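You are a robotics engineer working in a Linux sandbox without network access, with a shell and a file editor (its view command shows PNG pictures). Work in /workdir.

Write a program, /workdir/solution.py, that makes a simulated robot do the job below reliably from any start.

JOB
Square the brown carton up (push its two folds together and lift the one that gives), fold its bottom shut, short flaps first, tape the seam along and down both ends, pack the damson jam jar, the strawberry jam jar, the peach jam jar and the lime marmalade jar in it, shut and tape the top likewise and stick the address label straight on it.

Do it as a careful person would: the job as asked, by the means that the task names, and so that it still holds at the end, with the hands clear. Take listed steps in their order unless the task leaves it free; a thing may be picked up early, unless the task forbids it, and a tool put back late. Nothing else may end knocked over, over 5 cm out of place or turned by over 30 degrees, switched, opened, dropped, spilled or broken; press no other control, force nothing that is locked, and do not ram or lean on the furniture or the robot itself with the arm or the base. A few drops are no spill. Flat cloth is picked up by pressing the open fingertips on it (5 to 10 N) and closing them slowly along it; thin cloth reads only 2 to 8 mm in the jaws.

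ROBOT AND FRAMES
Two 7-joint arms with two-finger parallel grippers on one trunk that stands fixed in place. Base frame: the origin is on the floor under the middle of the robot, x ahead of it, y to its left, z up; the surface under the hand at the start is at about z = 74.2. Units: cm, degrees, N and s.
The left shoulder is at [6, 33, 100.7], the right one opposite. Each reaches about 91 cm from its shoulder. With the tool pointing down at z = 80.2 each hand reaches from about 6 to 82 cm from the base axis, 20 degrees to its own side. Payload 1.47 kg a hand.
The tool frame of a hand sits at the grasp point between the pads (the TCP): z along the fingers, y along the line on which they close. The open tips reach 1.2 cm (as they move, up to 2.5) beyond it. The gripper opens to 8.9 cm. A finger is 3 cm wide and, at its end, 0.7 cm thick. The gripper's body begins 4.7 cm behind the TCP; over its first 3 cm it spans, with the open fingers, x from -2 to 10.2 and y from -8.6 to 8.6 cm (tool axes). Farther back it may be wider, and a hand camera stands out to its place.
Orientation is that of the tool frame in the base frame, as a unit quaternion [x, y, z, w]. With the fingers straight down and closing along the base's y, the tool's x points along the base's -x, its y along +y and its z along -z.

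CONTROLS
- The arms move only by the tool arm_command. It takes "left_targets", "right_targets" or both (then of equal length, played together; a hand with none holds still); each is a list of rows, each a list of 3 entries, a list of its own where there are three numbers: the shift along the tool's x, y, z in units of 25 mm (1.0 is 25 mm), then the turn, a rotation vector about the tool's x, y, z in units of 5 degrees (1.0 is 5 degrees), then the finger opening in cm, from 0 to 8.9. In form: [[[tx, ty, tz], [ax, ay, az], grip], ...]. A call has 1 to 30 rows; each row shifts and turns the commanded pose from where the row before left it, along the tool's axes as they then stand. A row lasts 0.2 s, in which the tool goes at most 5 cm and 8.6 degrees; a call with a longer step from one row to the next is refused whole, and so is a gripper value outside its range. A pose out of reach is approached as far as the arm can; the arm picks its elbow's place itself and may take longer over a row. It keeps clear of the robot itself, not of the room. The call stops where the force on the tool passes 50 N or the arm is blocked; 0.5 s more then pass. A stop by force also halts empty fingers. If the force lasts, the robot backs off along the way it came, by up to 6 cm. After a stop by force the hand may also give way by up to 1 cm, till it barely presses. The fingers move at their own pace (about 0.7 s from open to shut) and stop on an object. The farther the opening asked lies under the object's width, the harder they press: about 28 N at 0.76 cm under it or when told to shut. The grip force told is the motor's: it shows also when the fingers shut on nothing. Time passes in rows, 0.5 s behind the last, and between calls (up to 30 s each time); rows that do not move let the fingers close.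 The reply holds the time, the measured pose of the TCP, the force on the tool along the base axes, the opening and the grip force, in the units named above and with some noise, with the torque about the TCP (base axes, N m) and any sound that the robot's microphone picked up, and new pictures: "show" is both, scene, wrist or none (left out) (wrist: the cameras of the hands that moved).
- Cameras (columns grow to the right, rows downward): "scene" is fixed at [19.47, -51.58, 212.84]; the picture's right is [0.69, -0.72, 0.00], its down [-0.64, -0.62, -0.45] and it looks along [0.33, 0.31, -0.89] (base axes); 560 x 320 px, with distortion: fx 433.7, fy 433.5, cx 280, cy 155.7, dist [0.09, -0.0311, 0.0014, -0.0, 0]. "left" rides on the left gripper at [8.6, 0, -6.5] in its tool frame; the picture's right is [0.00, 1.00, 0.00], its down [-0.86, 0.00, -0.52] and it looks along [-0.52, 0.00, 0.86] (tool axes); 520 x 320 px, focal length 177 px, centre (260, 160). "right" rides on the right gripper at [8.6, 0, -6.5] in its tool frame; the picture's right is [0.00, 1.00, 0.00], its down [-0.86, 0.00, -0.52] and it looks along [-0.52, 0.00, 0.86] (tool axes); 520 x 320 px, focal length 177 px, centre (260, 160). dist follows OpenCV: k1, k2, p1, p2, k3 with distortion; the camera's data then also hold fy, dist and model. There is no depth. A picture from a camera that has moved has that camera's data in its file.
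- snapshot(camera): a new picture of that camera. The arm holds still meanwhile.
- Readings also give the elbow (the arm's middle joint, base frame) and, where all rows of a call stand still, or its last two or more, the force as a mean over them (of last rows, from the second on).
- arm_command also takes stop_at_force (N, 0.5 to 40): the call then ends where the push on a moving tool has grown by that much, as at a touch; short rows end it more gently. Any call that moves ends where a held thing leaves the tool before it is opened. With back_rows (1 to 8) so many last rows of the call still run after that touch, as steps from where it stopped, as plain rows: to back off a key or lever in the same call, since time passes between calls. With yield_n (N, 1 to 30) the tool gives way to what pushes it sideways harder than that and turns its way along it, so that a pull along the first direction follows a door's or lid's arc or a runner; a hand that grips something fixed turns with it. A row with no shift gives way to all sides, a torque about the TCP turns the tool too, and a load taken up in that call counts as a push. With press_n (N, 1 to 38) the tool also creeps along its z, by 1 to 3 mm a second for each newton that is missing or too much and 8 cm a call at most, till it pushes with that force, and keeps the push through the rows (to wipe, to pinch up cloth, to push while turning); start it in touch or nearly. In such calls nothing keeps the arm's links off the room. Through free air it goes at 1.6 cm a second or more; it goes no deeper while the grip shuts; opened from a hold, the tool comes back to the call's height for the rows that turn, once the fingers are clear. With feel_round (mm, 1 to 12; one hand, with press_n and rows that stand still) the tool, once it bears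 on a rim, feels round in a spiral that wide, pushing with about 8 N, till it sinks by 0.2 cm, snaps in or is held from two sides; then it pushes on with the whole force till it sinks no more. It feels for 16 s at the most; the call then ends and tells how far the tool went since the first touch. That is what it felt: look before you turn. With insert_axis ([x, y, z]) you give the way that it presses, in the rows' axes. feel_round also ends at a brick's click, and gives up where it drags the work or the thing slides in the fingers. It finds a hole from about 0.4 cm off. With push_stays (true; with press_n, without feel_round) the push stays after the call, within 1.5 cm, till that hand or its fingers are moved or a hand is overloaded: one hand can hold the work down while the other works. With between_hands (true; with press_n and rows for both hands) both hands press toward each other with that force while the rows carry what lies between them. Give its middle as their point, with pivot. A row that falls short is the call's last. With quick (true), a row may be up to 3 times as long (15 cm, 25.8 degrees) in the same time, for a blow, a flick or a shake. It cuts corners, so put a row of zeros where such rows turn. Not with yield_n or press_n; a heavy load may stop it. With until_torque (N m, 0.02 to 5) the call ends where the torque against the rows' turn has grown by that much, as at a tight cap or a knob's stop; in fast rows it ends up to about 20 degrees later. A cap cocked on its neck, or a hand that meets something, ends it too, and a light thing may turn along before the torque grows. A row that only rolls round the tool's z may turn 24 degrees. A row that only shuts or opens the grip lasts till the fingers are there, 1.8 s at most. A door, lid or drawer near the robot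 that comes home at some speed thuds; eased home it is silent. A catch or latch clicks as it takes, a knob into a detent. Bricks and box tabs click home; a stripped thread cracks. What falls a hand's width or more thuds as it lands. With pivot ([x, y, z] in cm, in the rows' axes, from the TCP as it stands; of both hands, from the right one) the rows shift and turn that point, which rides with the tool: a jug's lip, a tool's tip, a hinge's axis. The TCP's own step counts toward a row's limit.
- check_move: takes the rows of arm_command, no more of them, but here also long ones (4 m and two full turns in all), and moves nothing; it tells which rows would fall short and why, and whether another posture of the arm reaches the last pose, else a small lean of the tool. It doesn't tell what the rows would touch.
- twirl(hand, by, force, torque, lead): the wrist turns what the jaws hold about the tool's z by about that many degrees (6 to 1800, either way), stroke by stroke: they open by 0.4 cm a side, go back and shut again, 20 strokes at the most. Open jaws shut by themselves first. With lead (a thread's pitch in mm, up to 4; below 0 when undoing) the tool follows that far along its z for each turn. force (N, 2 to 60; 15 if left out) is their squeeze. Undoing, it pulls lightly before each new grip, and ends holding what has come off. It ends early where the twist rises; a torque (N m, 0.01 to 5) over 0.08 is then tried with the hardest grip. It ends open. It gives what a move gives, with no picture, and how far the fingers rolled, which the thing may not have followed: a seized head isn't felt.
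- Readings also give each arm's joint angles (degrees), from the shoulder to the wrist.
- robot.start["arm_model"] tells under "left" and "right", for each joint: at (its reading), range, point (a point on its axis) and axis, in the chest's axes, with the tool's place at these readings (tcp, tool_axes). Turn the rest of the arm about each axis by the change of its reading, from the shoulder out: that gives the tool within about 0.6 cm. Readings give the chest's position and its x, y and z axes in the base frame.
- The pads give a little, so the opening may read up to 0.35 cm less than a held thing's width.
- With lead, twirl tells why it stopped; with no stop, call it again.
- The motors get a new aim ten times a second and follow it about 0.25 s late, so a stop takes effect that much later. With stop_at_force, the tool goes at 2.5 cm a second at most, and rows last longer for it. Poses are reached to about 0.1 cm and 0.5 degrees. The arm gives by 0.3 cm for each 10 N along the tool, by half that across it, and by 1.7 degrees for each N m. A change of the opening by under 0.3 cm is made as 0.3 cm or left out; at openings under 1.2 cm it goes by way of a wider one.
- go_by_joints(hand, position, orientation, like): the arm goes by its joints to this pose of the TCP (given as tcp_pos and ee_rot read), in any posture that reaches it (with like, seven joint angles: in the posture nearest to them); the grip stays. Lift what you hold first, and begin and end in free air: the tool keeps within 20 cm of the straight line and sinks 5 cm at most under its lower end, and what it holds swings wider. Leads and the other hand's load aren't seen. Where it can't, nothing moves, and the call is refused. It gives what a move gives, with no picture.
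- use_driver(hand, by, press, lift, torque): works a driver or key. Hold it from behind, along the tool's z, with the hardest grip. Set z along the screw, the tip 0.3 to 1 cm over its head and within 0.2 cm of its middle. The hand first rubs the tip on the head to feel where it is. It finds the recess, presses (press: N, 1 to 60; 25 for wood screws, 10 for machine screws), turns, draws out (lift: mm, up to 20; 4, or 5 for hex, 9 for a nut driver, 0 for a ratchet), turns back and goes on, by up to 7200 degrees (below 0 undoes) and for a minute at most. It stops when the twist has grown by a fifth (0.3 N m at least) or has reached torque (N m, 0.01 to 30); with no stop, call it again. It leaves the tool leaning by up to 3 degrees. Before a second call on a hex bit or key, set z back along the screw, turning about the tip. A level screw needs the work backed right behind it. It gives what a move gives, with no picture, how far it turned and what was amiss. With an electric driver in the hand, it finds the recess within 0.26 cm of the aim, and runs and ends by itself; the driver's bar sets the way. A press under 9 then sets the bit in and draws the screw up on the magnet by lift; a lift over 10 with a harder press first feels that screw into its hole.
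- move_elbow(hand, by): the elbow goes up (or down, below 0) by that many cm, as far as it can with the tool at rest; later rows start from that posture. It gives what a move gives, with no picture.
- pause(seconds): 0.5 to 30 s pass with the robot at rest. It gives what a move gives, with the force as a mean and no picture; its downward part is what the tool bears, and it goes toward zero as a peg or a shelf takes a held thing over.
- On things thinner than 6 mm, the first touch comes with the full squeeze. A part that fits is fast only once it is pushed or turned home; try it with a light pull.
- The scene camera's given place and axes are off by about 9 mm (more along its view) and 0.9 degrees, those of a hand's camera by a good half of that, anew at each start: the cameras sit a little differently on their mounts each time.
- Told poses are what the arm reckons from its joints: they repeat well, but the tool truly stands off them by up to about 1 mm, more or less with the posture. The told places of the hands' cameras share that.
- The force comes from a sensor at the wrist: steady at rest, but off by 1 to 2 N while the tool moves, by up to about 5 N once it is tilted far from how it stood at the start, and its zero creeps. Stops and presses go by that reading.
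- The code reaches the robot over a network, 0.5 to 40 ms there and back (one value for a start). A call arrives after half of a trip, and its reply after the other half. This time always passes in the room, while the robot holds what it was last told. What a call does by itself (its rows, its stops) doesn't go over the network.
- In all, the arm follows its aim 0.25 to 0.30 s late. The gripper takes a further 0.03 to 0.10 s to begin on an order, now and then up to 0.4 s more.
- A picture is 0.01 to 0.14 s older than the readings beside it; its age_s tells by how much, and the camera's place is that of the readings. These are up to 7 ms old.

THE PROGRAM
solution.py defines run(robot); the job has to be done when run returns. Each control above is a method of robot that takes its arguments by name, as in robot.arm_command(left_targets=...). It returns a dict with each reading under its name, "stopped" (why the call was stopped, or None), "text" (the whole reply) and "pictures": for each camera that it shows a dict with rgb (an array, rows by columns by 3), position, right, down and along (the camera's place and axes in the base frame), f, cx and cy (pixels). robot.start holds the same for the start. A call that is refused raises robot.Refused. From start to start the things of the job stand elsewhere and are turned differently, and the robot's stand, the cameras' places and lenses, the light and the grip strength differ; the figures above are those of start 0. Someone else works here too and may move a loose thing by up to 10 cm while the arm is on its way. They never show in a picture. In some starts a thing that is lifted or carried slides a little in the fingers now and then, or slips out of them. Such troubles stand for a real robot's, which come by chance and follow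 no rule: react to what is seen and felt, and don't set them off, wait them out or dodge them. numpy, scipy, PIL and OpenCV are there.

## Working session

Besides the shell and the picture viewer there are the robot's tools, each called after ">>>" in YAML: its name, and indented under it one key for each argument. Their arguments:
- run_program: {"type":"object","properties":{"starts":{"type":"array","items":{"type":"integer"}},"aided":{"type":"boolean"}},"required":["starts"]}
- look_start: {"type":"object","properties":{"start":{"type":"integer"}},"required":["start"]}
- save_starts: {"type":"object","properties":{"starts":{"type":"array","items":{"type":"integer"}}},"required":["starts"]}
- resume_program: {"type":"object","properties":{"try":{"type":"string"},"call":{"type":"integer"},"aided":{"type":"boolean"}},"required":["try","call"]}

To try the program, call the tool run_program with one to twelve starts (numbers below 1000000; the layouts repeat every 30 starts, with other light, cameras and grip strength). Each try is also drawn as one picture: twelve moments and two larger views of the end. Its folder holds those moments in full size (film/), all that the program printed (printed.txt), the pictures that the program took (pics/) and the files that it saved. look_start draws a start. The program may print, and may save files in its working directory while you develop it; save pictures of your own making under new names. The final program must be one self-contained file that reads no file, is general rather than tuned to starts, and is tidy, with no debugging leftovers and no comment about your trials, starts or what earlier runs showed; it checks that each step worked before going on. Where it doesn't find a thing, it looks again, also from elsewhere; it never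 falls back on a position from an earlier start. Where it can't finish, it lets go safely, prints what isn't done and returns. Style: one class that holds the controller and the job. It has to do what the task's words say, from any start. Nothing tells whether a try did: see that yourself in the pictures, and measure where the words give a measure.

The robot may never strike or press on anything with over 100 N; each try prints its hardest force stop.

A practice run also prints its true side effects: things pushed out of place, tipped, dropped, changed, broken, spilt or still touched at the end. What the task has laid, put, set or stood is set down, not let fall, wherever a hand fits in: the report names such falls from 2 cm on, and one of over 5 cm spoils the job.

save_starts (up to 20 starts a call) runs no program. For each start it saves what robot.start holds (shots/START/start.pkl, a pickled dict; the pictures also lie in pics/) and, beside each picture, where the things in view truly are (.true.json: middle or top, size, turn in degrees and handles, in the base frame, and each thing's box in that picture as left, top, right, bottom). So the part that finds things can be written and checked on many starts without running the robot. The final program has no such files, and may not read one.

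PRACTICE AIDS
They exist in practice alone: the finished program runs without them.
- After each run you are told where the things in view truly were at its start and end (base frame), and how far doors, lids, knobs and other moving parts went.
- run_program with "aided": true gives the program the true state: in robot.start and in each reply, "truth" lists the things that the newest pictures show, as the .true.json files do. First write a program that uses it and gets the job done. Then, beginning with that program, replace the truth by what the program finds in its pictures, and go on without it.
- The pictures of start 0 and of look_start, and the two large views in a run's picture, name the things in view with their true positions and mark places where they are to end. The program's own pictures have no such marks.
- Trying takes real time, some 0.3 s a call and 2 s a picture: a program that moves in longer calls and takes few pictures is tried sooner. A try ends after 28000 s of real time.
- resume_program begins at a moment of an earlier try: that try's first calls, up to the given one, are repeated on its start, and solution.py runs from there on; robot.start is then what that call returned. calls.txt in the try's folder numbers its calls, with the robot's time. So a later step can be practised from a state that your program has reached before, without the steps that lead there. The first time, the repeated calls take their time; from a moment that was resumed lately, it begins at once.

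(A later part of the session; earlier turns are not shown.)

View /workdir/v/a1.png

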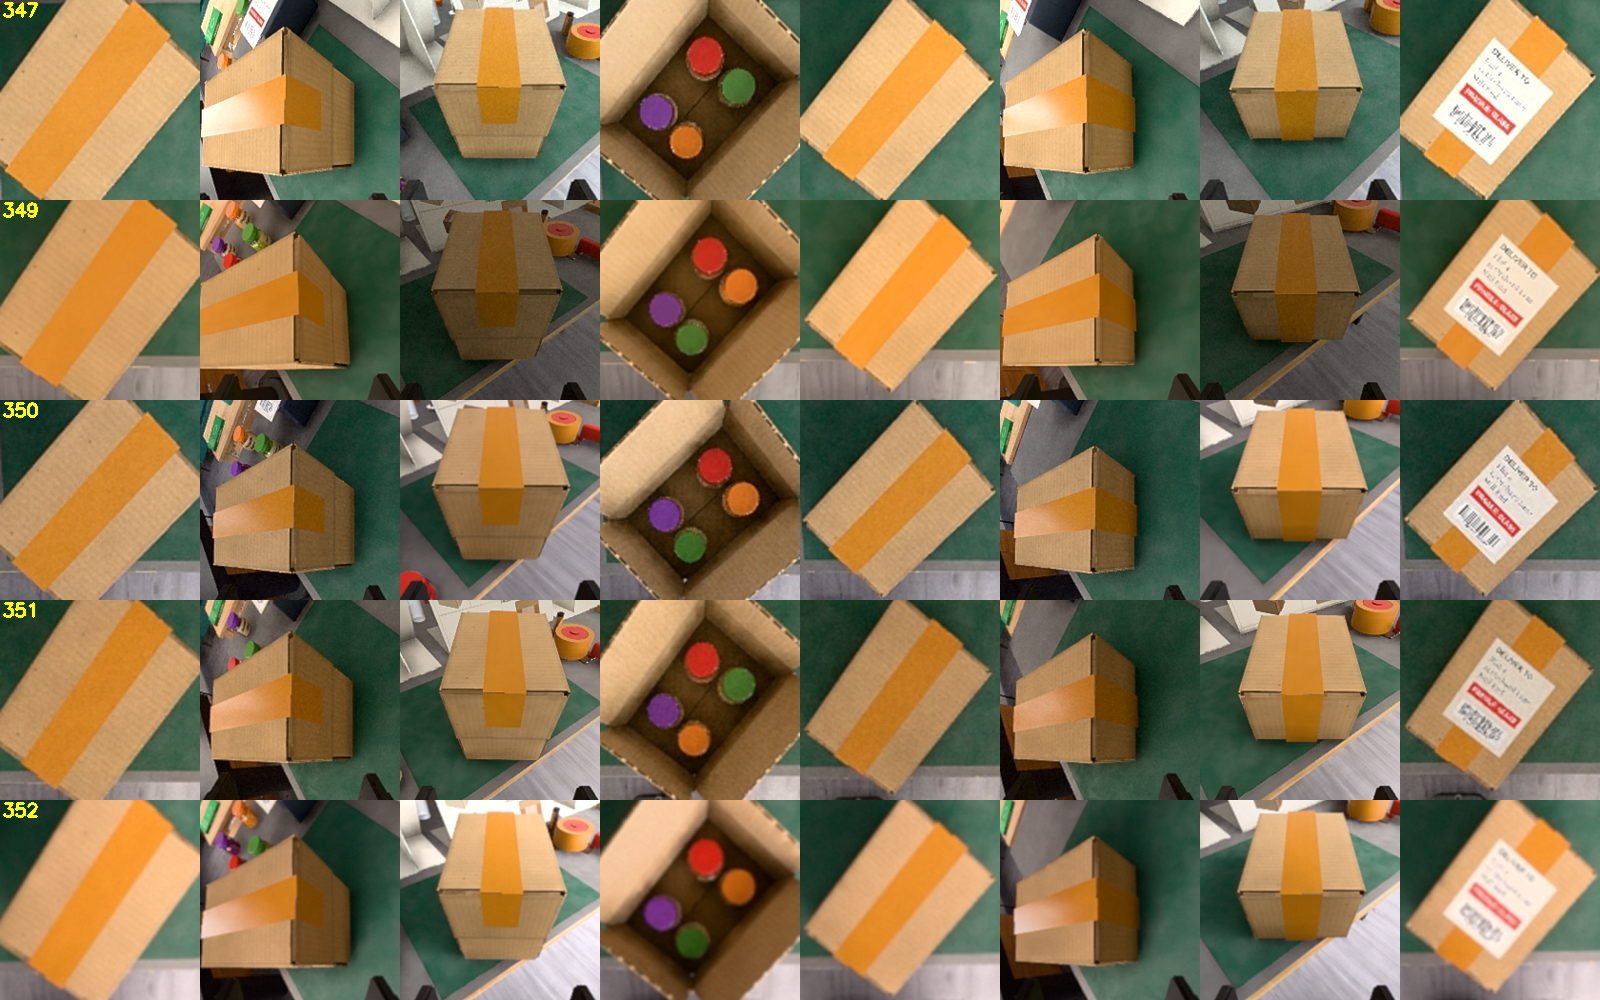

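View /workdir/v/a2.png

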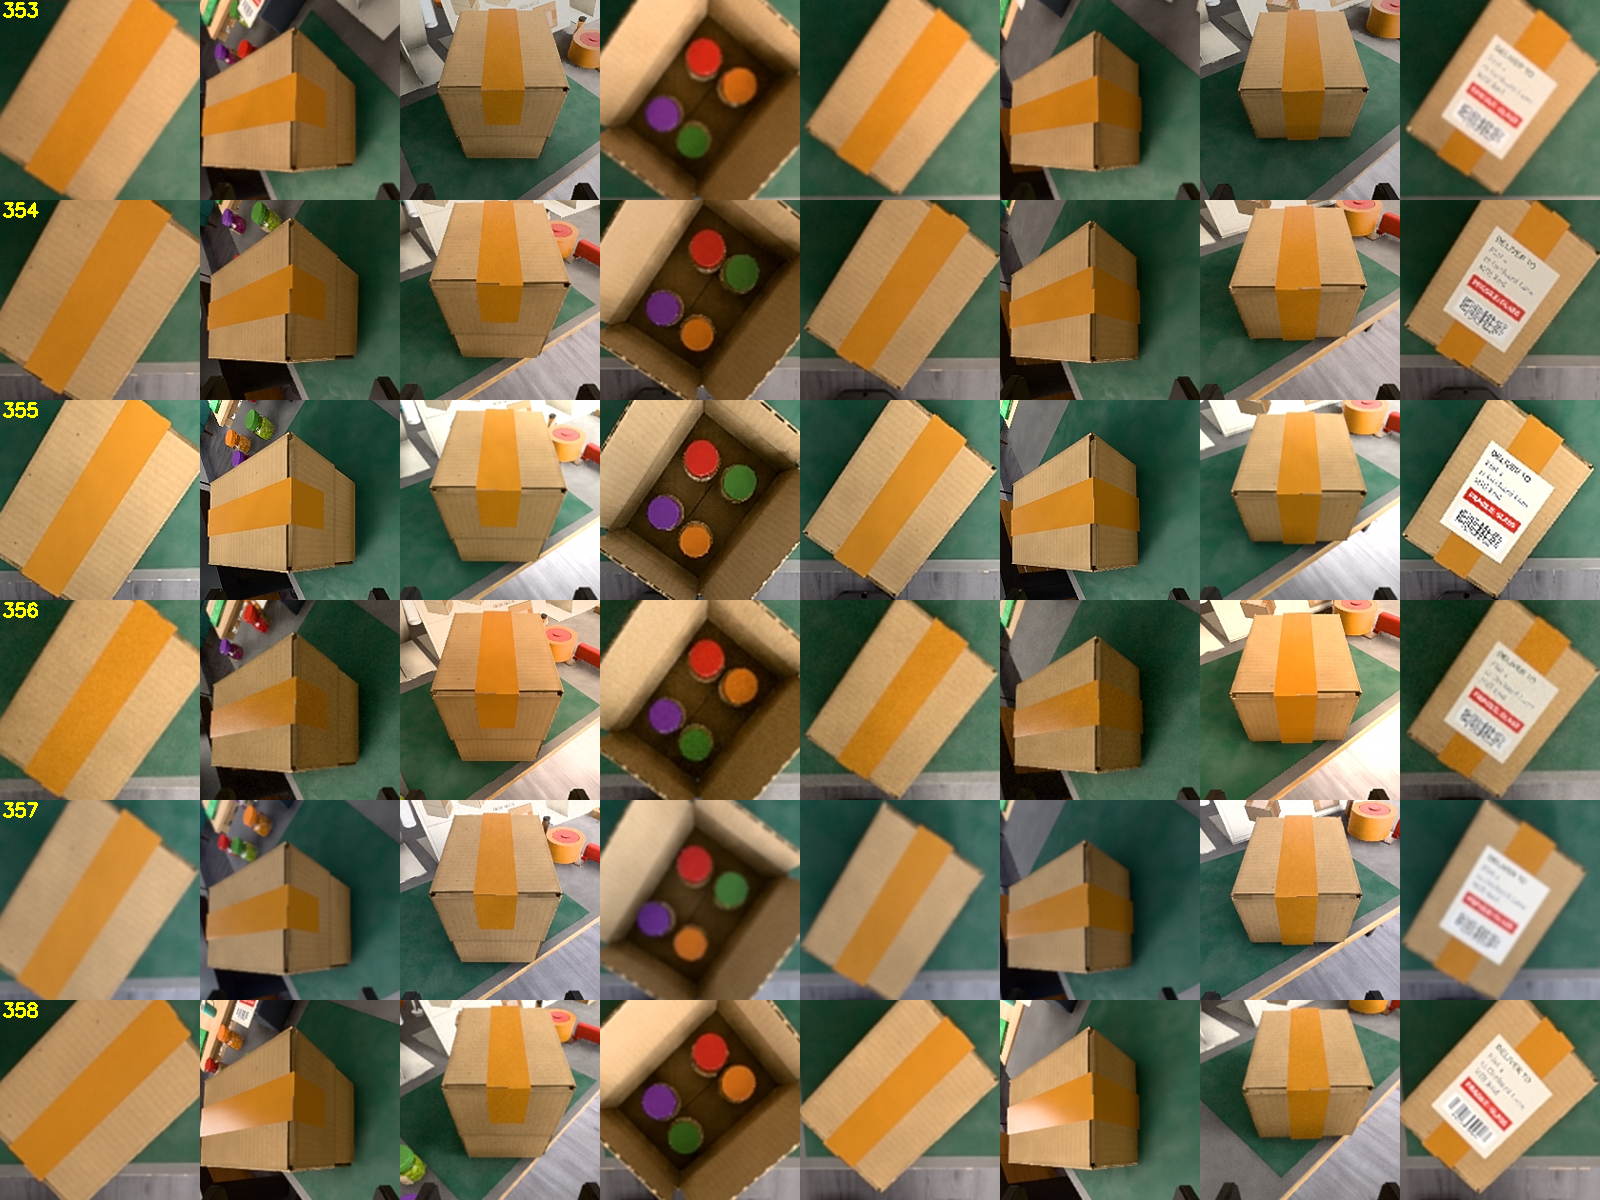

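```bash
cd /workdir && cat dev/x4.py && cat dev/kv.py && cat dev/p7_run.py && grep -h "VIEW\|LAID" runs/115_start1118/log.txt | head -60
```

```text
def topple(b,name,rng):
    """lay a jar on its side near where it stood"""
    b.find_jars([name]); place=b.jars[name].copy(); hand='left'
    if not b.take_jar('left',name,(48,35),2): log('cannot take',name); return None
    held=np.degrees(np.arccos(-b.aim[hand][1][2,2])); found=[]
    for _ in range(400):
        p=place+np.r_[rng.uniform(-7,7,2),0]; yaw=rng.uniform(-150,150); p[2]=TABLE_TOP+2.9
        pose=p,leaning(heading(yaw),30,heading(yaw)),6.2
        if abs(p[0]-b.mat[0])<12 and b.mat[1]+16<p[1]<b.mat[1]+48 and min(reach_left_over(hand,pose),reach_left_over(hand,moved(pose,14*Z)))>3 and all(np.linalg.norm(p-q)>9 for q in b.jars.values()) and not b.under_label(p+[3,0,0]) and b.room_for(pose,name)>0.3:
            found.append((pose,yaw)); break
    if not found:
        b.put_down(); b.rest('left'); log('no place',name); return None
    pose,yaw=found[0]
    b.move(left=(pose[0]+13*Z,pose[1]),turn=6); b.shift('left',-9*Z)
    b.move(left=moved(pose[:2],-1*Z),stop_at_force=3); b.held=None
    b.grip('left',7); b.shift('left',14*Z); b.rest('left')
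    b.jars[name]=pose[0]-1.6*heading(yaw); log(b.ncall,'LAID',name,r1(b.jars[name]),'yaw %.0f'%yaw)
    return yaw
def views(b,name,yaw=None):
    place=b.jars[name]
    for hand in HANDS:
        try:
            log(b.ncall,'VIEW top',name,hand); b.look(hand,place,[0,0,24])
            if hand=='left':
                log(b.ncall,'VIEW near',name,hand); b.look(hand,place,[-15,0,26])
            for turn,tilt in ((0,0),(50,22)):
                toward=heading(bearing(place-SHOULDER[hand])+turn); axes=leaning(-toward,tilt,toward)
                if yaw is not None and turn: axes=leaning(heading(yaw),25,heading(yaw))
                pose=place+1.6*Z-10*axes[:,2],axes,7.2
                if reach_left_over(hand,pose)>2.5 and (hand=='left' or yaw is None or not turn):
                    b.move(**{hand:[b.raised(hand,pose,99),pose]}); log(b.ncall,'VIEW grasp',name,hand); b.view(hand); b.rise(hand,99)
        except Trouble as e: log('trouble',e)
        b.rest(hand)
def run(robot):
    b=Dev(robot); b.survey(); b.find_jars(JARS); b.find_carton(); b.rest('right')
    rng=np.random.default_rng(int(abs(b.mat[0]*1e4))); yaws={}
    for name in JARS: views(b,name)
    for name in JARS:
        try: yaws[name]=topple(b,name,rng)
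        except Trouble as e: log('trouble',e); b.put_down(); b.withdraw(HANDS)
    for name,yaw in yaws.items():
        if yaw is not None: views(b,name,yaw)
    for hand, ahead, left, back in (('left', -6, 34, 8), ('left', 4, 40, 16), ('right', -6, 14, 8),('left', -8, 26, 20)):
        log(b.ncall,'VIEW search all',hand); b.look(hand, b.mat + [ahead, left, 0], [-back, 0, 38]); b.rest(hand)
    b.state(); log({n:t for n,t in b.T().items() if 'jar' in n})
# offline helpers for saved views
import glob,pickle,sys
exec(''.join(open(f).read() for f in sorted(glob.glob('/workdir/dev/p[0-9]_*.py'))))
from PIL import Image
np.set_printoptions(precision=2,suppress=True,linewidth=200)
import os,re
NEW_WHITE=True
WHITES=pickle.load(open('/workdir/dev/whites.pkl','rb')) if os.path.exists('/workdir/dev/whites.pkl') else {}
LEVELS=pickle.load(open('/workdir/dev/levels.pkl','rb'))
def kload(f):
    d=pickle.load(open(f,'rb'))
    if NEW_WHITE and not (d['white']==1).all(): d['white']=WHITES.get((int(re.search(r'start(\d+)',f).group(1)),d['hand']),d['white'])
    st=int(re.search(r'start(\d+)',f).group(1))
    if int(re.search(r'runs/(\d+)_',f).group(1))<=95 and (st,d['hand']) in LEVELS: d['white']=np.float32(d['white']/d['white'].mean()*max(1,float(os.environ.get('G',0.8))/LEVELS[st,d['hand']][2]))
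    v=d['view']; v['rgb']=v['rgb'].astype(np.float32)/255; v['hsv']=cv2.cvtColor(v['rgb']*d['white'],cv2.COLOR_RGB2HSV) if os.environ.get('OLD') else balanced(v['rgb'],d['white']); return v,d
def overlay(v,shapes=(),mask=None):
    im=(v['rgb']*255).astype(np.uint8).copy()
    if mask is not None: im[mask]=(0.5*im[mask]+np.array([127,0,127])).astype(np.uint8)
    for sh in shapes:
        m=(drawn(v,sh)>0.5).astype(np.uint8); cs,_=cv2.findContours(m,cv2.RETR_LIST,cv2.CHAIN_APPROX_NONE); cv2.drawContours(im,cs,-1,(0,0,255),1)
    return im
def sheet(ims,cols,out='/workdir/v/a.png',scale=1):
    h=max(i.shape[0] for i in ims); w=max(i.shape[1] for i in ims); rows=-(-len(ims)//cols); S=np.zeros((rows*h,cols*w,3),np.uint8)
    for k,i in enumerate(ims): S[k//cols*h:k//cols*h+i.shape[0],k%cols*w:k%cols*w+i.shape[1]]=i
    if scale!=1: S=cv2.resize(S,None,fx=scale,fy=scale,interpolation=cv2.INTER_AREA if scale<1 else cv2.INTER_LINEAR)
    Image.fromarray(S).save(out)
class Off(CartonPacker):
    def __init__(s,d=None):
        if d: s.mat=d['mat']; s.middle,s.u,s.stance,s.leans=d['box']; s.v=np.cross(Z,s.u); s.jars={}; s.packed=[]; s.gun=d.get('gun')
    def mark(s,tag,*v): print('  ',tag,*[np.round(x,2) if x is not None and not isinstance(x,str) else x for x in v])

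    # ---------------------------------------------------------------- the job

    def square_carton(self):
        self.find_carton()
        if self.stance == 'flat':
            self.lay_out()
            self.square_up()

    def stand_on_flaps(self):
        if self.stance == 'lying':
            self.turn_carton((0, 1.4), 'on flaps', 15.8)
            self.find_carton()
        self.need(self.stance == 'on flaps', 'the carton did not stay on its flaps')

    def shut_and_tape(self):
        """Fold the upper flaps, the short ones first, and tape their seam."""
        if self.free_flaps().min() > 70:
            if self.is_taped():
                return
            self.swivel_shut(*self.working_place())
        elif self.free_flaps()[1] < 15:
            self.swivel()
        if self.free_flaps()[0] < 30:
            self.fold_short_flaps(106 if self.packed else 118)
            self.find_carton(any_flaps=True)
            self.need(self.free_flaps()[0] > 30, 'the short flaps sprang back')
        if self.free_flaps()[1:].min() < 30:
            self.fold_long_flaps()
        free = self.hold_flaps_down()
        self.attempt(self.bring_gun, hands=['right'])
        self.need(self.bear('left', -18 * Z, free), 'the left hand lost the long flaps')
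        self.tape_seam()
        self.attempt(self.put_gun_back, hands=['right'])
        self.need(self.is_taped(), 'the tape does not lie along the seam and down both ends')

    def look_without_gun(self):
        """Look how the carton and its flaps stand. By its outline alone, a taped lid might pass for upright flaps."""
        was_shut = self.free_flaps().min() > 70
        self.put_gun_back()
        if self.shows_tape(self.find_carton(any_flaps=True), [(s, LID) for s in (-3, 0, 3)]) and was_shut:
            self.free_flaps()[:] = 90
            self.find_carton()

    def turn_over(self):
        if self.stance == 'on flaps':
            self.find_carton()
            self.swivel_shut(self.turning_place(), -Y)
            self.turn_carton((0, 0), 'lying', 15)
            self.find_carton()
        if self.stance == 'lying':
            self.turn_carton((-2.5, 1.5), 'upright', 14)
            self.find_carton()
        self.need(self.stance == 'upright', 'the carton did not turn over')

    def open_wide(self):
        if self.free_flaps()[1:].max() > -18:
            self.swivel()
            self.splay_long_flaps()
        self.look_into_carton(any_flaps=True)

    def withdraw(self, hands):
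        """Take hands up and away; one that carries nothing opens and goes to its resting place."""
        for hand in hands:
            carries = self.carries(hand) or (hand == 'left' and self.label_in_hand)
            if not carries and self.aim[hand][2] == 0 and 0.2 < self.opening(hand) < 6:
                self.grip(hand, self.opening(hand) + 2)
            self.rise(hand, 102)
            if not carries:
                self.grip(hand, 8.9)
                self.rest(hand)

    def attempt(self, step, look_again=None, hands=HANDS, tries=5):
        """Do a step; after trouble, draw back, look how things stand and try again."""
        for done in range(tries):
            try:
                if done:
                    self.withdraw(hands)
                    if look_again:
                        look_again()
                return step()
            except Trouble as trouble:
                self.mark('TROUBLE ' + str(trouble))
                if done == tries - 1:
                    raise

    def steps(self):
        """The steps of the job: what each is called, how it is done, and how to look things over before another try."""
        return [('looking the table over', self.survey, None), ('finding the jars', lambda: self.find_jars(JARS), None),
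                ('squaring the carton up', self.square_carton, None),
                ('standing it bottom up', self.stand_on_flaps, self.find_carton),
                ('shutting and taping its bottom', self.shut_and_tape, self.look_without_gun),
                ('turning it over', self.turn_over, self.find_carton),
                ('opening it wide', self.open_wide, functools.partial(self.find_carton, any_flaps=True)),
                *((f'packing the {name}', functools.partial(self.pack_jar, name), self.look_into_carton)
                  for name in JARS),
                ('shutting and taping its top', self.shut_and_tape, self.look_without_gun),
                ('sticking the label on', self.stick_label, self.find_carton)]

    def put_down(self):
        """Put back whatever the hands still carry."""
        if self.carries('right') == 'tape gun':
            self.put_gun_down()
        elif self.held:
            hand = self.held[0]
            self.rise(hand, 99)
            self.move(**{hand: [self.raised(hand, self.taken_at[:2], 99), moved(self.taken_at[:2], 4.5 * Z)]})
            self.set_jar_down(hand, self.taken_at, -Z)
        if self.label_in_hand:
            self.rise('left', 99)
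            self.move(left=[self.on_feeder(*place) for place in ((4, 14, 0), (0, 0.7, 0), (0, 0.7, 3), (5, 1, 3))])
            self.label_in_hand = False

    def do_job(self):
        steps = self.steps()
        try:
            while steps:
                self.attempt(*steps[0][1:])
                self.mark('DONE ' + steps[0][0])
                steps.pop(0)
        except Trouble as trouble:
            print(f'Stopped because {trouble}. Not done: {", ".join(step[0] for step in steps)}.')
        for step in (self.put_down, lambda: self.withdraw(['left']), lambda: self.withdraw(['right'])):
            try:
                self.attempt(step, tries=2)
            except Trouble as trouble:
                print(f'The hands may not be clear, because {trouble}.')
29 VIEW top damson jam jar left
31 VIEW near damson jam jar left
34 VIEW grasp damson jam jar left
37 VIEW grasp damson jam jar left
41 VIEW top damson jam jar right
44 VIEW grasp damson jam jar right
47 VIEW grasp damson jam jar right
51 VIEW top strawberry jam jar left
53 VIEW near strawberry jam jar left
56 VIEW grasp strawberry jam jar left
59 VIEW grasp strawberry jam jar left
63 VIEW top strawberry jam jar right
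66 VIEW grasp strawberry jam jar right
69 VIEW grasp strawberry jam jar right
73 VIEW top peach jam jar left
75 VIEW near peach jam jar left
78 VIEW grasp peach jam jar left
82 VIEW top peach jam jar right
86 VIEW top lime marmalade jar left
88 VIEW near lime marmalade jar left
91 VIEW grasp lime marmalade jar left
94 VIEW grasp lime marmalade jar left
98 VIEW top lime marmalade jar right
101 VIEW grasp lime marmalade jar right
118 LAID damson jam jar [49.2,16.9,76.9] yaw 79
131 LAID strawberry jam jar [48.6,5.4,76.9] yaw -23
144 LAID peach jam jar [69.7,16.5,76.9] yaw 79
157 LAID lime marmalade jar [59.6,17.9,76.9] yaw 106
157 VIEW top damson jam jar left
159 VIEW near damson jam jar left
162 VIEW grasp damson jam jar left
165 VIEW grasp damson jam jar left
169 VIEW top damson jam jar right
172 VIEW grasp damson jam jar right
176 VIEW top strawberry jam jar left
178 VIEW near strawberry jam jar left
181 VIEW grasp strawberry jam jar left
184 VIEW grasp strawberry jam jar left
188 VIEW top strawberry jam jar right
191 VIEW grasp strawberry jam jar right
195 VIEW top peach jam jar left
197 VIEW near peach jam jar left
200 VIEW grasp peach jam jar left
203 VIEW grasp peach jam jar left
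207 VIEW top peach jam jar right
211 VIEW top lime marmalade jar left
213 VIEW near lime marmalade jar left
216 VIEW grasp lime marmalade jar left
219 VIEW grasp lime marmalade jar left
223 VIEW top lime marmalade jar right
227 VIEW search all left
231 VIEW search all left
235 VIEW search all right
239 VIEW search all left
```

```bash
cd /workdir && cat dev/p0_head.py dev/p0_shapes.py
```

```text
"""Square up a flat carton, tape its bottom, pack four jars, tape its top and stick the label on.

Units are cm, degrees and N in the robot's base frame. A pose is (TCP position, tool axes, finger opening).
The carton's frame: u runs along its length from its left end to its right end, v across it away from the
robot; s, t and h are distances along u, v and upward from the middle of its walls.
"""
import contextlib
import functools
import itertools
import re

import cv2
import numpy as np
from scipy.ndimage import binary_fill_holes
from scipy.optimize import approx_fprime, least_squares
from scipy.spatial.transform import Rotation

X, Y, Z = np.eye(3)
HANDS = ('left', 'right')
SIDE = {'left': 1, 'right': -1}

# The robot.
SHOULDER = {'left': np.array([6, 33, 100.7]), 'right': np.array([6, -33, 100.7])}
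CAMERA_PLACE, CAMERA_TILT = np.array([8.6, 0, -6.5]), -31
WRIST_LENGTH = 24.7
ARM_GIVE, WRIST_GIVE = 0.05, 2.8e-4  # cm for each N, and radians for each N cm
DOWN = np.diag([1.0, -1.0, -1.0])  # fingers down, camera on the far side
REST = {'left': np.array([38.0, 36, 112]), 'right': np.array([46.0, -36, 114])}
ELBOW_UP = [0, -10, 0, 110, 0, 80, 0]
ELBOW_FOR_TAPING = [-32, 10, 3, 100, 0, 60, -30]
WRIST_ROLLED = [-15, 3, 20, 105, 38, 25, 88]
LEFT_POSTURE = {'pinching': [-25, 25, 65, 125, 15, -10, -24], 'pressing': [45, 35, 3, 92, 45, -5, -50],
                'anchoring': [40, 40, -15, 95, 95, 42, -32], 'looking': [42, 5, 5, 148, 8, -45, -5]}
ELBOW_WIDE = {'left': [-30, 70, 75, 120, 0, -40, -65], 'right': [-75, 65, 70, 130, 0, -5, -75]}

# The table and its packing mat.
TABLE_TOP, MAT_TOP, MAT_HALF_SIZE = 74.0, 74.2, np.array([16, 22, 0])

# The carton. Heights are from the middle of its walls.
HALF_LENGTH, HALF_WIDTH, FLAP, CARD = 10.0, 7.0, 7.0, 0.38
SHORT_HINGE, LONG_HINGE, LID = 4.2, 4.58, 4.96
FLAT_HALF_LENGTH = 17.2
ROLL = -70  # how far from upright the hands are rolled when they begin a quarter turn of the carton
MIDDLE_HEIGHT = {'flat': 0.55, 'lying': 7.38, 'on flaps': 11.58, 'upright': 4.96}

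# The tape gun, from the middle of its outline: along it toward the roller, and across it toward the roll.
GUN_GRIP, GUN_ROLLER, GUN_ROLL = np.array([-5.2, -1.74, 0.25]), np.array([14.1, -5.0, 0]), np.array([4.1, 0.95, 0])
GUN_HEIGHT, GUN_LEAN, GUN_SAG, ROLLER_RADIUS, EDGE_RADIUS = 76.9, 42, 46.5, 1.2, 1.55
ROLLER_AT_WALL = HALF_LENGTH + CARD + ROLLER_RADIUS
GUN_WAY = ((14.4, 3, 12), (11.6, -6, 3), (11.6, 0, 3), (9.3, 1.2, 18), (2.5, 1.2, 18), (-8.8, 1.2, 48), (-11.6, 0, 54),
           (-11.6, -6.8, 54))  # the roller's s, its height over the lid, and the handle's tilt

# The jars, and their places in the carton.
JARS = ('damson jam jar', 'strawberry jam jar', 'peach jam jar', 'lime marmalade jar')
JAR_RADIUS, LID_RADIUS, JAR_HEIGHT, JAR_GRIP_HEIGHT = 2.5, 2.0, 6.2, 4.7
JAR_SLOTS = ((-3.9, 2.9, 22), (3.9, 2.9, 22), (-3.9, -2.9, 0), (3.9, -2.9, 0))  # s, t, and the hand's tilt

# The label: how far its stripe is from its near end, how deep it is gripped, and by what angle it droops.
LABEL_HALF_SIZE, LABEL_HEIGHT, LABEL_STRIPE, LABEL_GRIP, LABEL_DROOP = np.array([5.7, 4.6, 0]), 81.5, 4.5, 1.5, 6

GOOD_FIT = 0.88  # how well the carton's outline has to agree with a picture

# Ranges of hue, each with a least saturation, chroma and brightness.
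COLOURS = {'card': [(12, 52, 0, 0.115, 0), (28, 70, 0, 0.08, 0.93)], 'mat': [(114, 190, 0.2, 0, 0.12)],
           'red': [(-15, 15, 0.45, 0.1, 0), (-20, 8, 0.2, 0, 0.8)],
           'damson jam jar': [(255, 335, 0.33, 0, 0.12), (255, 335, 0.2, 0, 0.65)],
           'strawberry jam jar': [(-15, 10, 0.36, 0, 0.12), (-15, 8, 0.2, 0, 0.75)],
           'peach jam jar': [(11, 27, 0.25, 0, 0.4), (27, 32.5, 0.5, 0, 0.38), (22, 32.5, 0.74, 0, 0.2),
                             (32.5, 42, 0.5, 0, 0.93), (27, 48, 0.3, 0, 0.975)],
           'lime marmalade jar': [(58, 120, 0.33, 0, 0.28), (70, 130, 0.14, 0, 0.6), (75, 118, 0.45, 0, 0.12)]}


def sin(degrees):
    return np.sin(np.radians(degrees))


def cos(degrees):
    return np.cos(np.radians(degrees))


def unit(vector):
    return np.asarray(vector, float) / np.linalg.norm(vector)


def heading(degrees):
    return np.array([cos(degrees), sin(degrees), 0.0])


def bearing(vector):
    return np.degrees(np.arctan2(vector[1], vector[0]))


def turned(axis, degrees):
    return cv2.Rodrigues(unit(axis) * np.radians(degrees))[0]


def turn_vector(matrix):
    return np.degrees(cv2.Rodrigues(matrix)[0].ravel())


def tool_axes(fingers, camera):
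    """Tool axes with the fingers along one direction and the camera's side toward another."""
    z = unit(fingers)
    x = unit(camera - z * (camera @ z))
    return np.column_stack([x, np.cross(z, x), z])


def leaning(toward, tilt, camera):
    """Tool axes with the fingers down and the wrist leaning toward a level direction."""
    return tool_axes(-sin(tilt) * unit(toward) - cos(tilt) * Z, camera)


def finger_reach(opening):
    """How far the fingertips stand beyond the TCP."""
    return 1.2 + 1.3 * np.sqrt(max(0.0, 1 - (opening / 8.9) ** 2.2))


def by_tips(tips, axes, opening=0.0):
    return tips - finger_reach(opening) * axes[:, 2], axes, opening


def moved(pose, shift):
    return (pose[0] + shift, *pose[1:])


def swing_and_twist(hand, axes):
    """Tool axes as a swing of the fingers from straight down and a twist about them, within the wrist's range."""
    across = np.cross(-Z, axes[:, 2])
    size = np.linalg.norm(across)
    swing = across / size * np.arctan2(size, -axes[2, 2]) if size > 1e-9 else np.zeros(3)
    rest = DOWN @ cv2.Rodrigues(swing)[0].T @ axes
    twist = bearing(rest[:, 0])
    return swing, twist + 360 * SIDE[hand] * (twist * SIDE[hand] < -172)


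def reach_left_over(hand, pose):
    """How much farther the arm could stretch at this pose."""
    arm = pose[0] - WRIST_LENGTH * pose[1][:, 2] - SHOULDER[hand]
    along = unit(arm) @ pose[1][:, 2]
    return np.sqrt(64.9 ** 2 - (7.6 * along) ** 2) + 7.6 * np.sqrt(1 - along ** 2) - np.linalg.norm(arm)



# A solid is a set of points that stands for its convex hull, and a shape is a list of solids.

def block(middle, half, axes=np.eye(3)):
    return middle + (np.array(list(itertools.product((-1, 1), repeat=3))) * half) @ axes.T


def drum(middle, radius, half_height):
    return np.array([middle + radius * heading(angle) + height * Z
                     for angle in range(0, 360, 10) for height in (-half_height, half_height)])


def placed(shape, place, axes):
    return [place + solid @ axes.T for solid in shape]


def carton_shape(stance, skew, leans):
    """The carton about its middle, with its end walls `skew` out of square.

    `leans` tells, for its bottom and its top, how far the short flaps, the near and the far long flap lean in.
    """
    if stance == 'flat':
        return [block(-0.1 * Z, [FLAT_HALF_LENGTH, LONG_HINGE + FLAP, 0.45])]
    shape, short, long = [], (HALF_LENGTH, HALF_WIDTH, SHORT_HINGE), (HALF_WIDTH, HALF_LENGTH, LONG_HINGE)
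    for out, (apart, half, hinge), which in ((X, short, 0), (-X, short, 0), (-Y, long, 1), (Y, long, 2)):
        along = np.cross(Z, out)
        shape.append(block((apart + CARD / 2) * out, [half + CARD, CARD / 2, LONG_HINGE],
                           np.column_stack([along, out, Z])))
        for end, lean in zip((-Z, Z), leans[:, which]):
            flap, face = cos(lean) * end - sin(lean) * out, sin(lean) * end + cos(lean) * out
            shape.append(block(apart * out + hinge * end + FLAP / 2 * flap + CARD / 2 * face,
                               [half, CARD / 2, FLAP / 2], np.column_stack([along, face, flap])))
    turn = turned(X, {'upright': 0, 'lying': 90, 'on flaps': 180}[stance])
    return placed(shape, np.zeros(3), turn @ np.column_stack([X, sin(skew) * X + cos(skew) * Y, Z]))


def gun_shape():
    """The red parts of the tape gun: the core of its roll and its handle."""
    return [drum(GUN_ROLL + 2.6 * Z, 3.7, 0.05), block([-9.2, GUN_GRIP[1], GUN_GRIP[2]], [6.1, 1.05, 1.4])]


def hand_shape(opening):
    """The two fingers, their links, and then the rest of the hand."""
    return ([block([0, side * (opening / 2 + 0.8), finger_reach(opening) - 3], [1.9, 1.3, 3.5]) for side in (-1, 1)]
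            + [block([0, side * (opening / 4 + 4), -4.5], [2.2, 2.6, 2.2]) for side in (-1, 1)]
            + [block([0, 0, -16], [5, 6, 11.5]), block([8, 0, -7.5], [3, 5, 2.5])])


def hand_outline(opening):
    """Points on the outside of a hand and its wrist."""
    tip, links = finger_reach(opening), 5 + 3.6 * opening / 8.9
    parts = [((-1.5, 1.5), (opening / 2 + 0.7,), (tip,)),
             ((-1.5, 1.5), (opening / 2 + 1.2,), tip - np.arange(1.5, 6, 1.5)),
             ((-1.8, 1.8), (links,), (-4.3, -6)), ((-2.3, 2.3), (0, 2.6, 5.2), (-4.7,)), ((-6,), (2,), (-9, -12)),
             ((-3.8, 0, 3.8), (0, 4), (-9, -12, -15)), ((7, 10.2), (0, 2.3, 4.5), (-5.5, -9)),
             ((-4.8, 0, 4.8), (0, 4.5), (-18, -21, -24, -27))]
    return np.array([(x, side * y, z) for part in parts for x, y, z in itertools.product(*part) for side in (-1, 1)])


def project(view, points):
    local = (points - view['place']) @ view['axes']
    return view['centre'] + view['f'] * local[..., :2] / np.maximum(local[..., 2:], 0.5)


def rays(view, pixels):
    return np.insert((pixels - view['centre']) / view['f'], 2, 1, axis=-1) @ view['axes'].T


def on_level(view, pixels, height):
    """Where the rays through some pixels meet a level plane."""
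    along = rays(view, pixels)
    return view['place'] + along * (height - view['place'][2]) / np.minimum(along[..., 2:], -1e-3)


def drawn(view, shape):
    """How much of each pixel a shape covers."""
    rows, columns = view['hsv'].shape[:2]
    canvas = np.zeros((2 * rows, 2 * columns), np.uint8)
    for solid in shape:
        if ((solid - view['place']) @ view['axes'][:, 2]).max() > 1:
            cv2.fillConvexPoly(canvas, cv2.convexHull(np.int32(32 * project(view, solid) - 8)), 255, shift=4)
    return cv2.resize(canvas, (columns, rows), interpolation=cv2.INTER_AREA).astype(np.float32) / 255


def coloured(view, colour):
    hue, saturation, value = cv2.split(view['hsv'])
    return np.any([((hue - first) % 360 < last - first) & (saturation >= palest) & (saturation * value >= chroma)
                   & (value > least) for first, last, palest, chroma, least in COLOURS[colour]], axis=0)


def colourless(view):
    return (view['hsv'][..., 1] < 0.24) & (view['hsv'][..., 2] > 0.12)


def whitening(rgb, grey):
    """The factors for red, green and blue that make most of the pixels `grey` grey, and brighten dark pictures."""
    pixels = rgb[grey & (rgb.min(-1) > 0.1) & (rgb.max(-1) < 0.95)]
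    tint = np.median(pixels.mean(1, keepdims=True) / pixels, axis=0)
    return np.float32(tint / tint.mean() * max(1, 0.8 / np.percentile(rgb.max(-1), 90)))


def balanced(rgb, white):
    """Hue, saturation and brightness as under good white light. An overexposed channel counts as the strongest."""
    whitened = rgb * white
    hsv = cv2.cvtColor(np.where(rgb > 0.97, whitened.max(-1, keepdims=True), whitened), cv2.COLOR_RGB2HSV)
    return np.dstack([hsv[..., :2], rgb.max(-1) * white.mean()])


def grown(mask, pixels):
    return cv2.dilate(mask.astype(np.uint8), np.ones((2 * pixels + 1,) * 2, np.uint8)) > 0


def patches(mask, least):
    """The pixels of each connected patch of a mask, the largest first."""
    _, labels, stats, _ = cv2.connectedComponentsWithStats(grown(~grown(~mask, 1), 1).astype(np.uint8))
    order = [index for index in 1 + np.argsort(-stats[1:, 4]) if stats[index, 4] >= least]
    return [np.argwhere(labels == index)[:, ::-1] + 0.5 for index in order]


def corrected(view, error):
    """A view with its camera shifted along, and turned about, its own axes."""
    return {**view, 'place': view['place'] + view['axes'] @ error[:3],
            'axes': view['axes'] @ cv2.Rodrigues(np.radians(error[3:]))[0]}


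def mount_errors(views):
    """How the hands' cameras must sit on their mounts for the rays to the same spots in different views to meet."""
    def gaps(one, other, pixels, other_pixels):
        base = unit(other['place'] - one['place'])
        a, b = (along / np.linalg.norm(along, axis=1, keepdims=True)
                for along in (rays(one, pixels), rays(other, other_pixels)))
        across_a, across_b = np.cross(base, a), np.cross(base, b)
        return one['f'] * (across_a * b).sum(1) / np.sqrt((across_a ** 2 + across_b ** 2).sum(1))

    def misfit(errors):
        true = [corrected(view, errors[:6] if view['hand'] == 'left' else errors[6:]) for view in views]
        return np.concatenate([gaps(true[i], true[j], a, b) for i, j, a, b in pairs] + [0.5 * errors])

    finder, pairs = cv2.SIFT_create(contrastThreshold=0.01, enable_precise_upscale=True), []
    spots = [finder.detectAndCompute(np.uint8(255 * view['rgb'].mean(2)), np.uint8(view['clear'])) for view in views]
    for i, j in itertools.combinations(range(len(views)), 2):
        alike = [spots[i][0][best.queryIdx].pt + spots[j][0][best.trainIdx].pt
                 for best, second in cv2.BFMatcher().knnMatch(spots[i][1], spots[j][1], k=2)
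                 if best.distance < 0.75 * second.distance]
        if len(alike) >= 8 and np.linalg.norm(views[i]['place'] - views[j]['place']) > 5:
            a, b = np.hsplit(np.array(alike) + 0.5, 2)
            near = abs(gaps(views[i], views[j], a, b)) < 8
            pairs.append((i, j, a[near], b[near]))
    errors = np.zeros(12)
    for scale in (2, 0.3):
        errors = least_squares(misfit, errors, loss='cauchy', f_scale=scale).x
    return {'left': errors[:6], 'right': errors[6:]}


def fit(targets, model, guess, spread, blurs=(12, 5, 2)):
    """The values with which a model's outlines lie best on what pictures show, and how well they agree (0 to 1).

    A target is (pixels that show the thing, pixels that count); the model gives a drawing for each target.
    `spread` says how far the values may be from the guess, in cm or degrees.
    """
    def misfit(values, blur):
        parts = [cv2.resize((drawing - seen) * counts, None, fx=1.5 / blur, fy=1.5 / blur, interpolation=cv2.INTER_AREA)
                 for drawing, (seen, counts) in zip(model(values), targets)]
        parts = [cv2.GaussianBlur(part, (0, 0), 1.5).ravel() for part in parts]
        return np.r_[np.concatenate(parts) * np.sqrt(blur), (values - guess) / spread]

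    best = np.array(guess, float)
    for blur in blurs:
        steps = np.eye(len(best)) * 0.2 * np.sqrt(blur)
        for _ in range(6):
            slopes = np.column_stack([(misfit(best + step, blur) - misfit(best - step, blur)) / (2 * step.max())
                                      for step in steps])
            change = np.linalg.lstsq(slopes, -misfit(best, blur), rcond=None)[0]
            best += change
            if np.abs(change).max() < 0.02 * blur:
                break
    both = either = 0
    for drawing, (seen, counts) in zip(model(best), targets):
        inside = drawing > 0.5
        near = grown(inside, 1 + int(0.1 * np.sqrt(inside.sum()))) & counts
        both += (inside & seen & counts).sum()
        either += max(((inside | seen) & near).sum(), 0.4 * inside.sum(), 30)
    return best, both / either
```

```bash
cd /workdir && cat dev/p1_motion.py && grep -n "def room_for" -A32 dev/p3_box.py
```

```text
class Trouble(Exception):
    """A step did not work."""


class Refusal(Trouble):
    """The robot refused a call."""


class Slipped(Trouble):
    """What a hand carried has left it."""


class CartonPacker:
    def __init__(self, robot):
        self.robot = robot
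        self.reading = dict(robot.start)
        self.aim = {hand: (*self.pose(hand), 0.0 if self.reading[hand + '_finger_force'] > 10
                           else min(8.9, self.opening(hand))) for hand in HANDS}
        self.camera_error = self.white = None
        self.held = self.taken_at = self.mat = self.label = None
        self.gun = self.gun_home = self.gun_lean = self.gun_axes = self.roller = None
        self.middle, self.u, self.v, self.skew, self.leans = np.zeros(3), -Y, X, 0, np.zeros((2, 3))
        self.stance, self.possible_stances = 'flat', set()
        self.label_in_hand = self.label_laid = False
        self.jars, self.lifted, self.packed, self.tried_grasps, self.sounds = {}, set(), {}, [], ''

    # ---------------------------------------------------------------- readings and motion

    def call(self, control, **arguments):
        try:
            reply = getattr(self.robot, control)(**arguments)
        except self.robot.Refused as refusal:
            raise Refusal(f'the robot refused a move ({refusal})') from None
        self.reading.update(reply)
        self.sounds += reply.get('heard') or ''
        return reply

    def pose(self, hand):
        return (np.array(self.reading[hand + '_tcp_pos'], float),
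                Rotation.from_quat(self.reading[hand + '_ee_rot']).as_matrix())

    def opening(self, hand):
        return self.reading[hand + '_gripper_width']

    def force(self, hand):
        return np.array(self.reading[hand + '_contact_force'], float)

    def tips(self, hand):
        position, axes = self.pose(hand)
        return position + finger_reach(min(8.9, self.opening(hand))) * axes[:, 2]

    def path(self, ways, step, turn, rows, on):
        """The poses, row by row, that take each hand through its waypoints."""
        paths = {hand: [self.aim[hand] if on else (*self.pose(hand), self.aim[hand][2])] for hand in ways}
        for index in range(max(map(len, ways.values()))):
            legs, count = {}, rows
            for hand, way in ways.items():
                start, given = paths[hand][-1], (*way[min(index, len(way) - 1)], None, None)
                end = [old if new is None else new for old, new in zip(start, given)]
                (swing0, twist0), (swing1, twist1) = (swing_and_twist(hand, pose[1]) for pose in (start, end))
                degrees = np.degrees(np.linalg.norm(swing1 - swing0)) + abs(twist1 - twist0)
                if degrees < 40:
                    degrees = 1.05 * np.linalg.norm(turn_vector(start[1].T @ end[1]))
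                count = max(count, int(np.ceil(max(np.linalg.norm(end[0] - start[0]) / step, degrees / turn))))
                legs[hand] = np.r_[start[0], swing0, twist0], np.r_[end[0], swing1, twist1], end[2]
            for hand, (first, last, opening) in legs.items():
                for row in np.linspace(first, last, count + 1)[1:]:
                    paths[hand].append((row[:3], cv2.Rodrigues(row[3:6])[0] @ DOWN @ turned(Z, row[6]), opening))
        return paths

    @staticmethod
    def rows_of(path):
        return [[(axes.T @ (end - start) / 2.5).tolist(), (turn_vector(axes.T @ end_axes) / 5).tolist(), float(opening)]
                for (start, axes, _), (end, end_axes, opening) in zip(path, path[1:])]

    def move(self, left=None, right=None, step=4.5, turn=8.4, rows=1, hold=0, on=False, must=True, **options):
        """Take the hands through poses; a part left out or None stays. Tells whether they got there untouched.

        The way starts from the measured pose, or with `on` from the last aim, which keeps a push as it is.
        Without `must`, it is no trouble if a hand stops short.
        """
        ways = {hand: way if isinstance(way, list) else [way]
                for hand, way in zip(HANDS, (left, right)) if way is not None}
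        paths = {hand: path + path[-1:] * hold for hand, path in self.path(ways, step, turn, rows, on).items()}
        while min(map(len, paths.values())) > 1:
            parts = {hand: path[:31] for hand, path in paths.items()}
            reply = self.call('arm_command', **{hand + '_targets': self.rows_of(part) for hand, part in parts.items()},
                              **options)
            stop, short = reply['stopped'] or '', 'out of reach' in reply['text']
            self.aim.update({hand: part[-1] for hand, part in parts.items()})
            for hand in HANDS if stop else parts if short or 'press_n' in options else ():
                self.aim[hand] = (*self.pose(hand), self.aim[hand][2])
            self.check_hold()
            if 'left the tool' in stop:
                row = int(re.search(r'row (\d+)', stop).group(1))
                paths = self.path({hand: path[row:] for hand, path in paths.items()}, step, turn, 1, False)
            elif stop or short:
                self.need(not (must and short), 'a hand could not reach its place')
                self.need(not must or 'stop_at_force' in options, 'a hand met something in its way')
                return False
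            else:
                paths = {hand: path[30:] for hand, path in paths.items()}
        return True

    def shift(self, hand, by, **options):
        start = self.aim[hand] if options.get('on') else self.pose(hand)
        return self.move(**{hand: (start[0] + by,)}, **options)

    def grip(self, hand, opening):
        self.move(**{hand: (None, None, opening)}, on=True)
        return self.opening(hand)

    def bear(self, hand, push, free, travel=2.0):
        """Feel ahead till the hand pushes with a force and nothing sideways, by the reading `free` of no touch."""
        start, size = self.aim[hand][0], np.linalg.norm(push)
        for _ in range(14):
            felt, fingers = free - self.force(hand), self.aim[hand][1][:, 2]
            missing = push - felt
            if np.linalg.norm(missing) < max(1.0, 0.15 * size):
                return True
            if np.linalg.norm(self.pose(hand)[0] - start) > travel:
                break
            step = 0.06 * missing - 0.035 * fingers * (fingers @ missing)
            if felt @ push < size:
                step = 0.4 * push / size
            self.shift(hand, step / max(1, np.linalg.norm(step) / 0.7), step=0.5, hold=1, on=True, must=False)
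        return felt @ push > 0.6 * size ** 2

    @staticmethod
    def raised(hand, pose, height):
        """A pose brought to a height, and drawn toward the shoulder as far as the arm's length asks."""
        pose = (np.r_[pose[0][:2], height], *pose[1:])
        while reach_left_over(hand, pose) < 2.5:
            pose = moved(pose, unit((SHOULDER[hand] - pose[0]) * [1, 1, 0]))
        return pose

    def rise(self, hand, height):
        if self.pose(hand)[0][2] < height - 1:
            self.move(**{hand: self.raised(hand, self.pose(hand), height)}, must=False)

    def tool_at(self, hand, angles):
        """Where the tool would be with the arm's joints at these angles."""
        model = self.robot.start['arm_model'][hand]
        position, axes = np.array(model['tcp']), np.transpose(model['tool_axes'])
        for at, point, axis, angle in list(zip(model['at'], model['point'], model['axis'], angles))[::-1]:
            turn = turned(axis, angle - at)
            position, axes = point + turn @ (position - point), turn @ axes
        return position + self.reading['chest position'], axes

    def angles_after(self, hand, angles, poses):
        """The joint angles with which the arm ends a way, given that it always turns its joints as little as it can."""
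        def miss(angles):
            position, axes = self.tool_at(hand, angles)
            return np.r_[pose[0] - position, turn_vector(pose[1] @ axes.T)]

        for pose in poses:
            for _ in range(2):
                slopes = approx_fprime(angles, miss, 0.01)
                angles = angles - slopes.T @ np.linalg.solve(slopes @ slopes.T + 1e-5 * np.eye(6), miss(angles))
        return angles

    def bend_toward(self, hand, like):
        """Lead the tool along the way that it would go if the joints turned evenly to some angles, but not low.

        The wrist's bend changes last: to pass through straight while the forearm rolls would end in another posture.
        """
        for joints in (np.arange(7) != 5, np.arange(7) == 5):
            for parts in (3, 2, 1):
                now = np.array(self.reading[hand + '_joint angles'])
                way = [self.tool_at(hand, now + joints * (like - now) * f / parts) for f in (1 / 3, 2 / 3, 1)]
                way = [(np.r_[position[:2], max(position[2], 105)], axes) for position, axes in way]
                self.move(**{hand: way}, must=False)

    def go_by_joints(self, hand, pose, like):
        reply = self.call('go_by_joints', hand=hand, position=pose[0].tolist(), like=list(like),
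                          orientation=Rotation.from_matrix(pose[1]).as_quat().tolist())
        self.aim[hand] = (*self.pose(hand), self.aim[hand][2])
        self.check_hold()
        self.need(not reply['stopped'], 'a hand met something in its way')

    def go(self, hand, pose, like):
        """Take a hand through free air to a pose, in the arm's posture that is nearest to some joint angles."""
        self.rise(hand, 107)
        for higher in (0, 1, 2):
            with contextlib.suppress(Refusal):
                return self.go_by_joints(hand, moved(pose, higher * Z), like)
        self.bend_toward(hand, like)
        self.move(**{hand: pose[:2]})

    def carries(self, hand):
        return self.held[1] if self.held and self.held[0] == hand else None

    def check_hold(self):
        """Notice when the fingers have shut on nothing, although they should carry a thing."""
        if self.held and self.opening(self.held[0]) < 1:
            name, self.held = self.held[1], None
            raise Slipped(f'the {name} slipped out of the fingers')

    def rest(self, hand):
        self.go(hand, (REST[hand], DOWN), ELBOW_UP)

    def need(self, condition, trouble):
        if not condition:
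            raise Trouble(trouble)

    def mark(self, tag, *values):
        pass

11:    def room_for(self, pose, touching):
12-        """How far a hand at this pose stays from the things on the table, but for the one that it is to touch."""
13-        def gap(middle, half, yaw=0):
14-            beyond = abs((points - middle) @ turned(Z, yaw)) - half
15-            return (np.linalg.norm(np.maximum(beyond, 0), axis=1) + np.minimum(beyond.max(1), 0)).min()
16-
17-        points = pose[0] + hand_outline(pose[2]) @ pose[1].T
18-        lean = self.free_flaps().min()
19-        top, width = LID + FLAP * (lean < 70), HALF_WIDTH + CARD + FLAP * sin(max(0, -lean))
20-        gaps = {'leaflets': gap(self.mat + [33, 0, 10], [15, 80, 10]),
21-                'carton': gap(self.at(0, 0, top - 12), [HALF_LENGTH + CARD, width, 12], bearing(self.u))}
22-        if self.gun:
23-            gaps['tape gun'] = gap(self.gun[0], [15.3, 6.3, 2.9], self.gun[1])
24-        if self.label:
25-            gaps['feeder'] = gap(self.label[0] + 2.6 * heading(self.label[1]) - 4 * Z, [5.9, 6, 4.2], self.label[1])
26-            gaps['label'] = gap(self.label[0] + 0.8 * Z, LABEL_HALF_SIZE + [0.5, 0.5, 1.4], self.label[1])
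27-        for name, place in self.jars.items():
28-            apart = np.linalg.norm((points - place)[:, :2], axis=1) - JAR_RADIUS
29-            gaps[name] = np.maximum(apart, points[:, 2] - place[2] - JAR_HEIGHT / 2).min()
30-        return min(size for name, size in gaps.items() if name != touching)
31-
32-    def best_on_mat(self, merit):
33-        return max((self.mat + [x, y, 0] for x in range(-8, 5) for y in range(-5, 8)), key=merit)
34-
35-    def turning_place(self):
36-        """Where both hands have reach and room at the carton's ends all through a turn."""
37-        def merit(place):
38-            poses = [item for roll, height in ((ROLL, 8.9), (ROLL + 90, 7.4))
39-                     for item in self.clamping(place + height * Z, -Y, roll, 12).items()]
40-            spare = [min(reach_left_over(hand, pose) - 1.5, self.room_for(pose, 'carton'), 2) for hand, pose in poses]
41-            return min(spare) + 0.1 * sum(spare) - 0.03 * (place[0] - 57) ** 2 - 0.004 * (place[1] - self.mat[1]) ** 2
42-
43-        return self.best_on_mat(merit)
```

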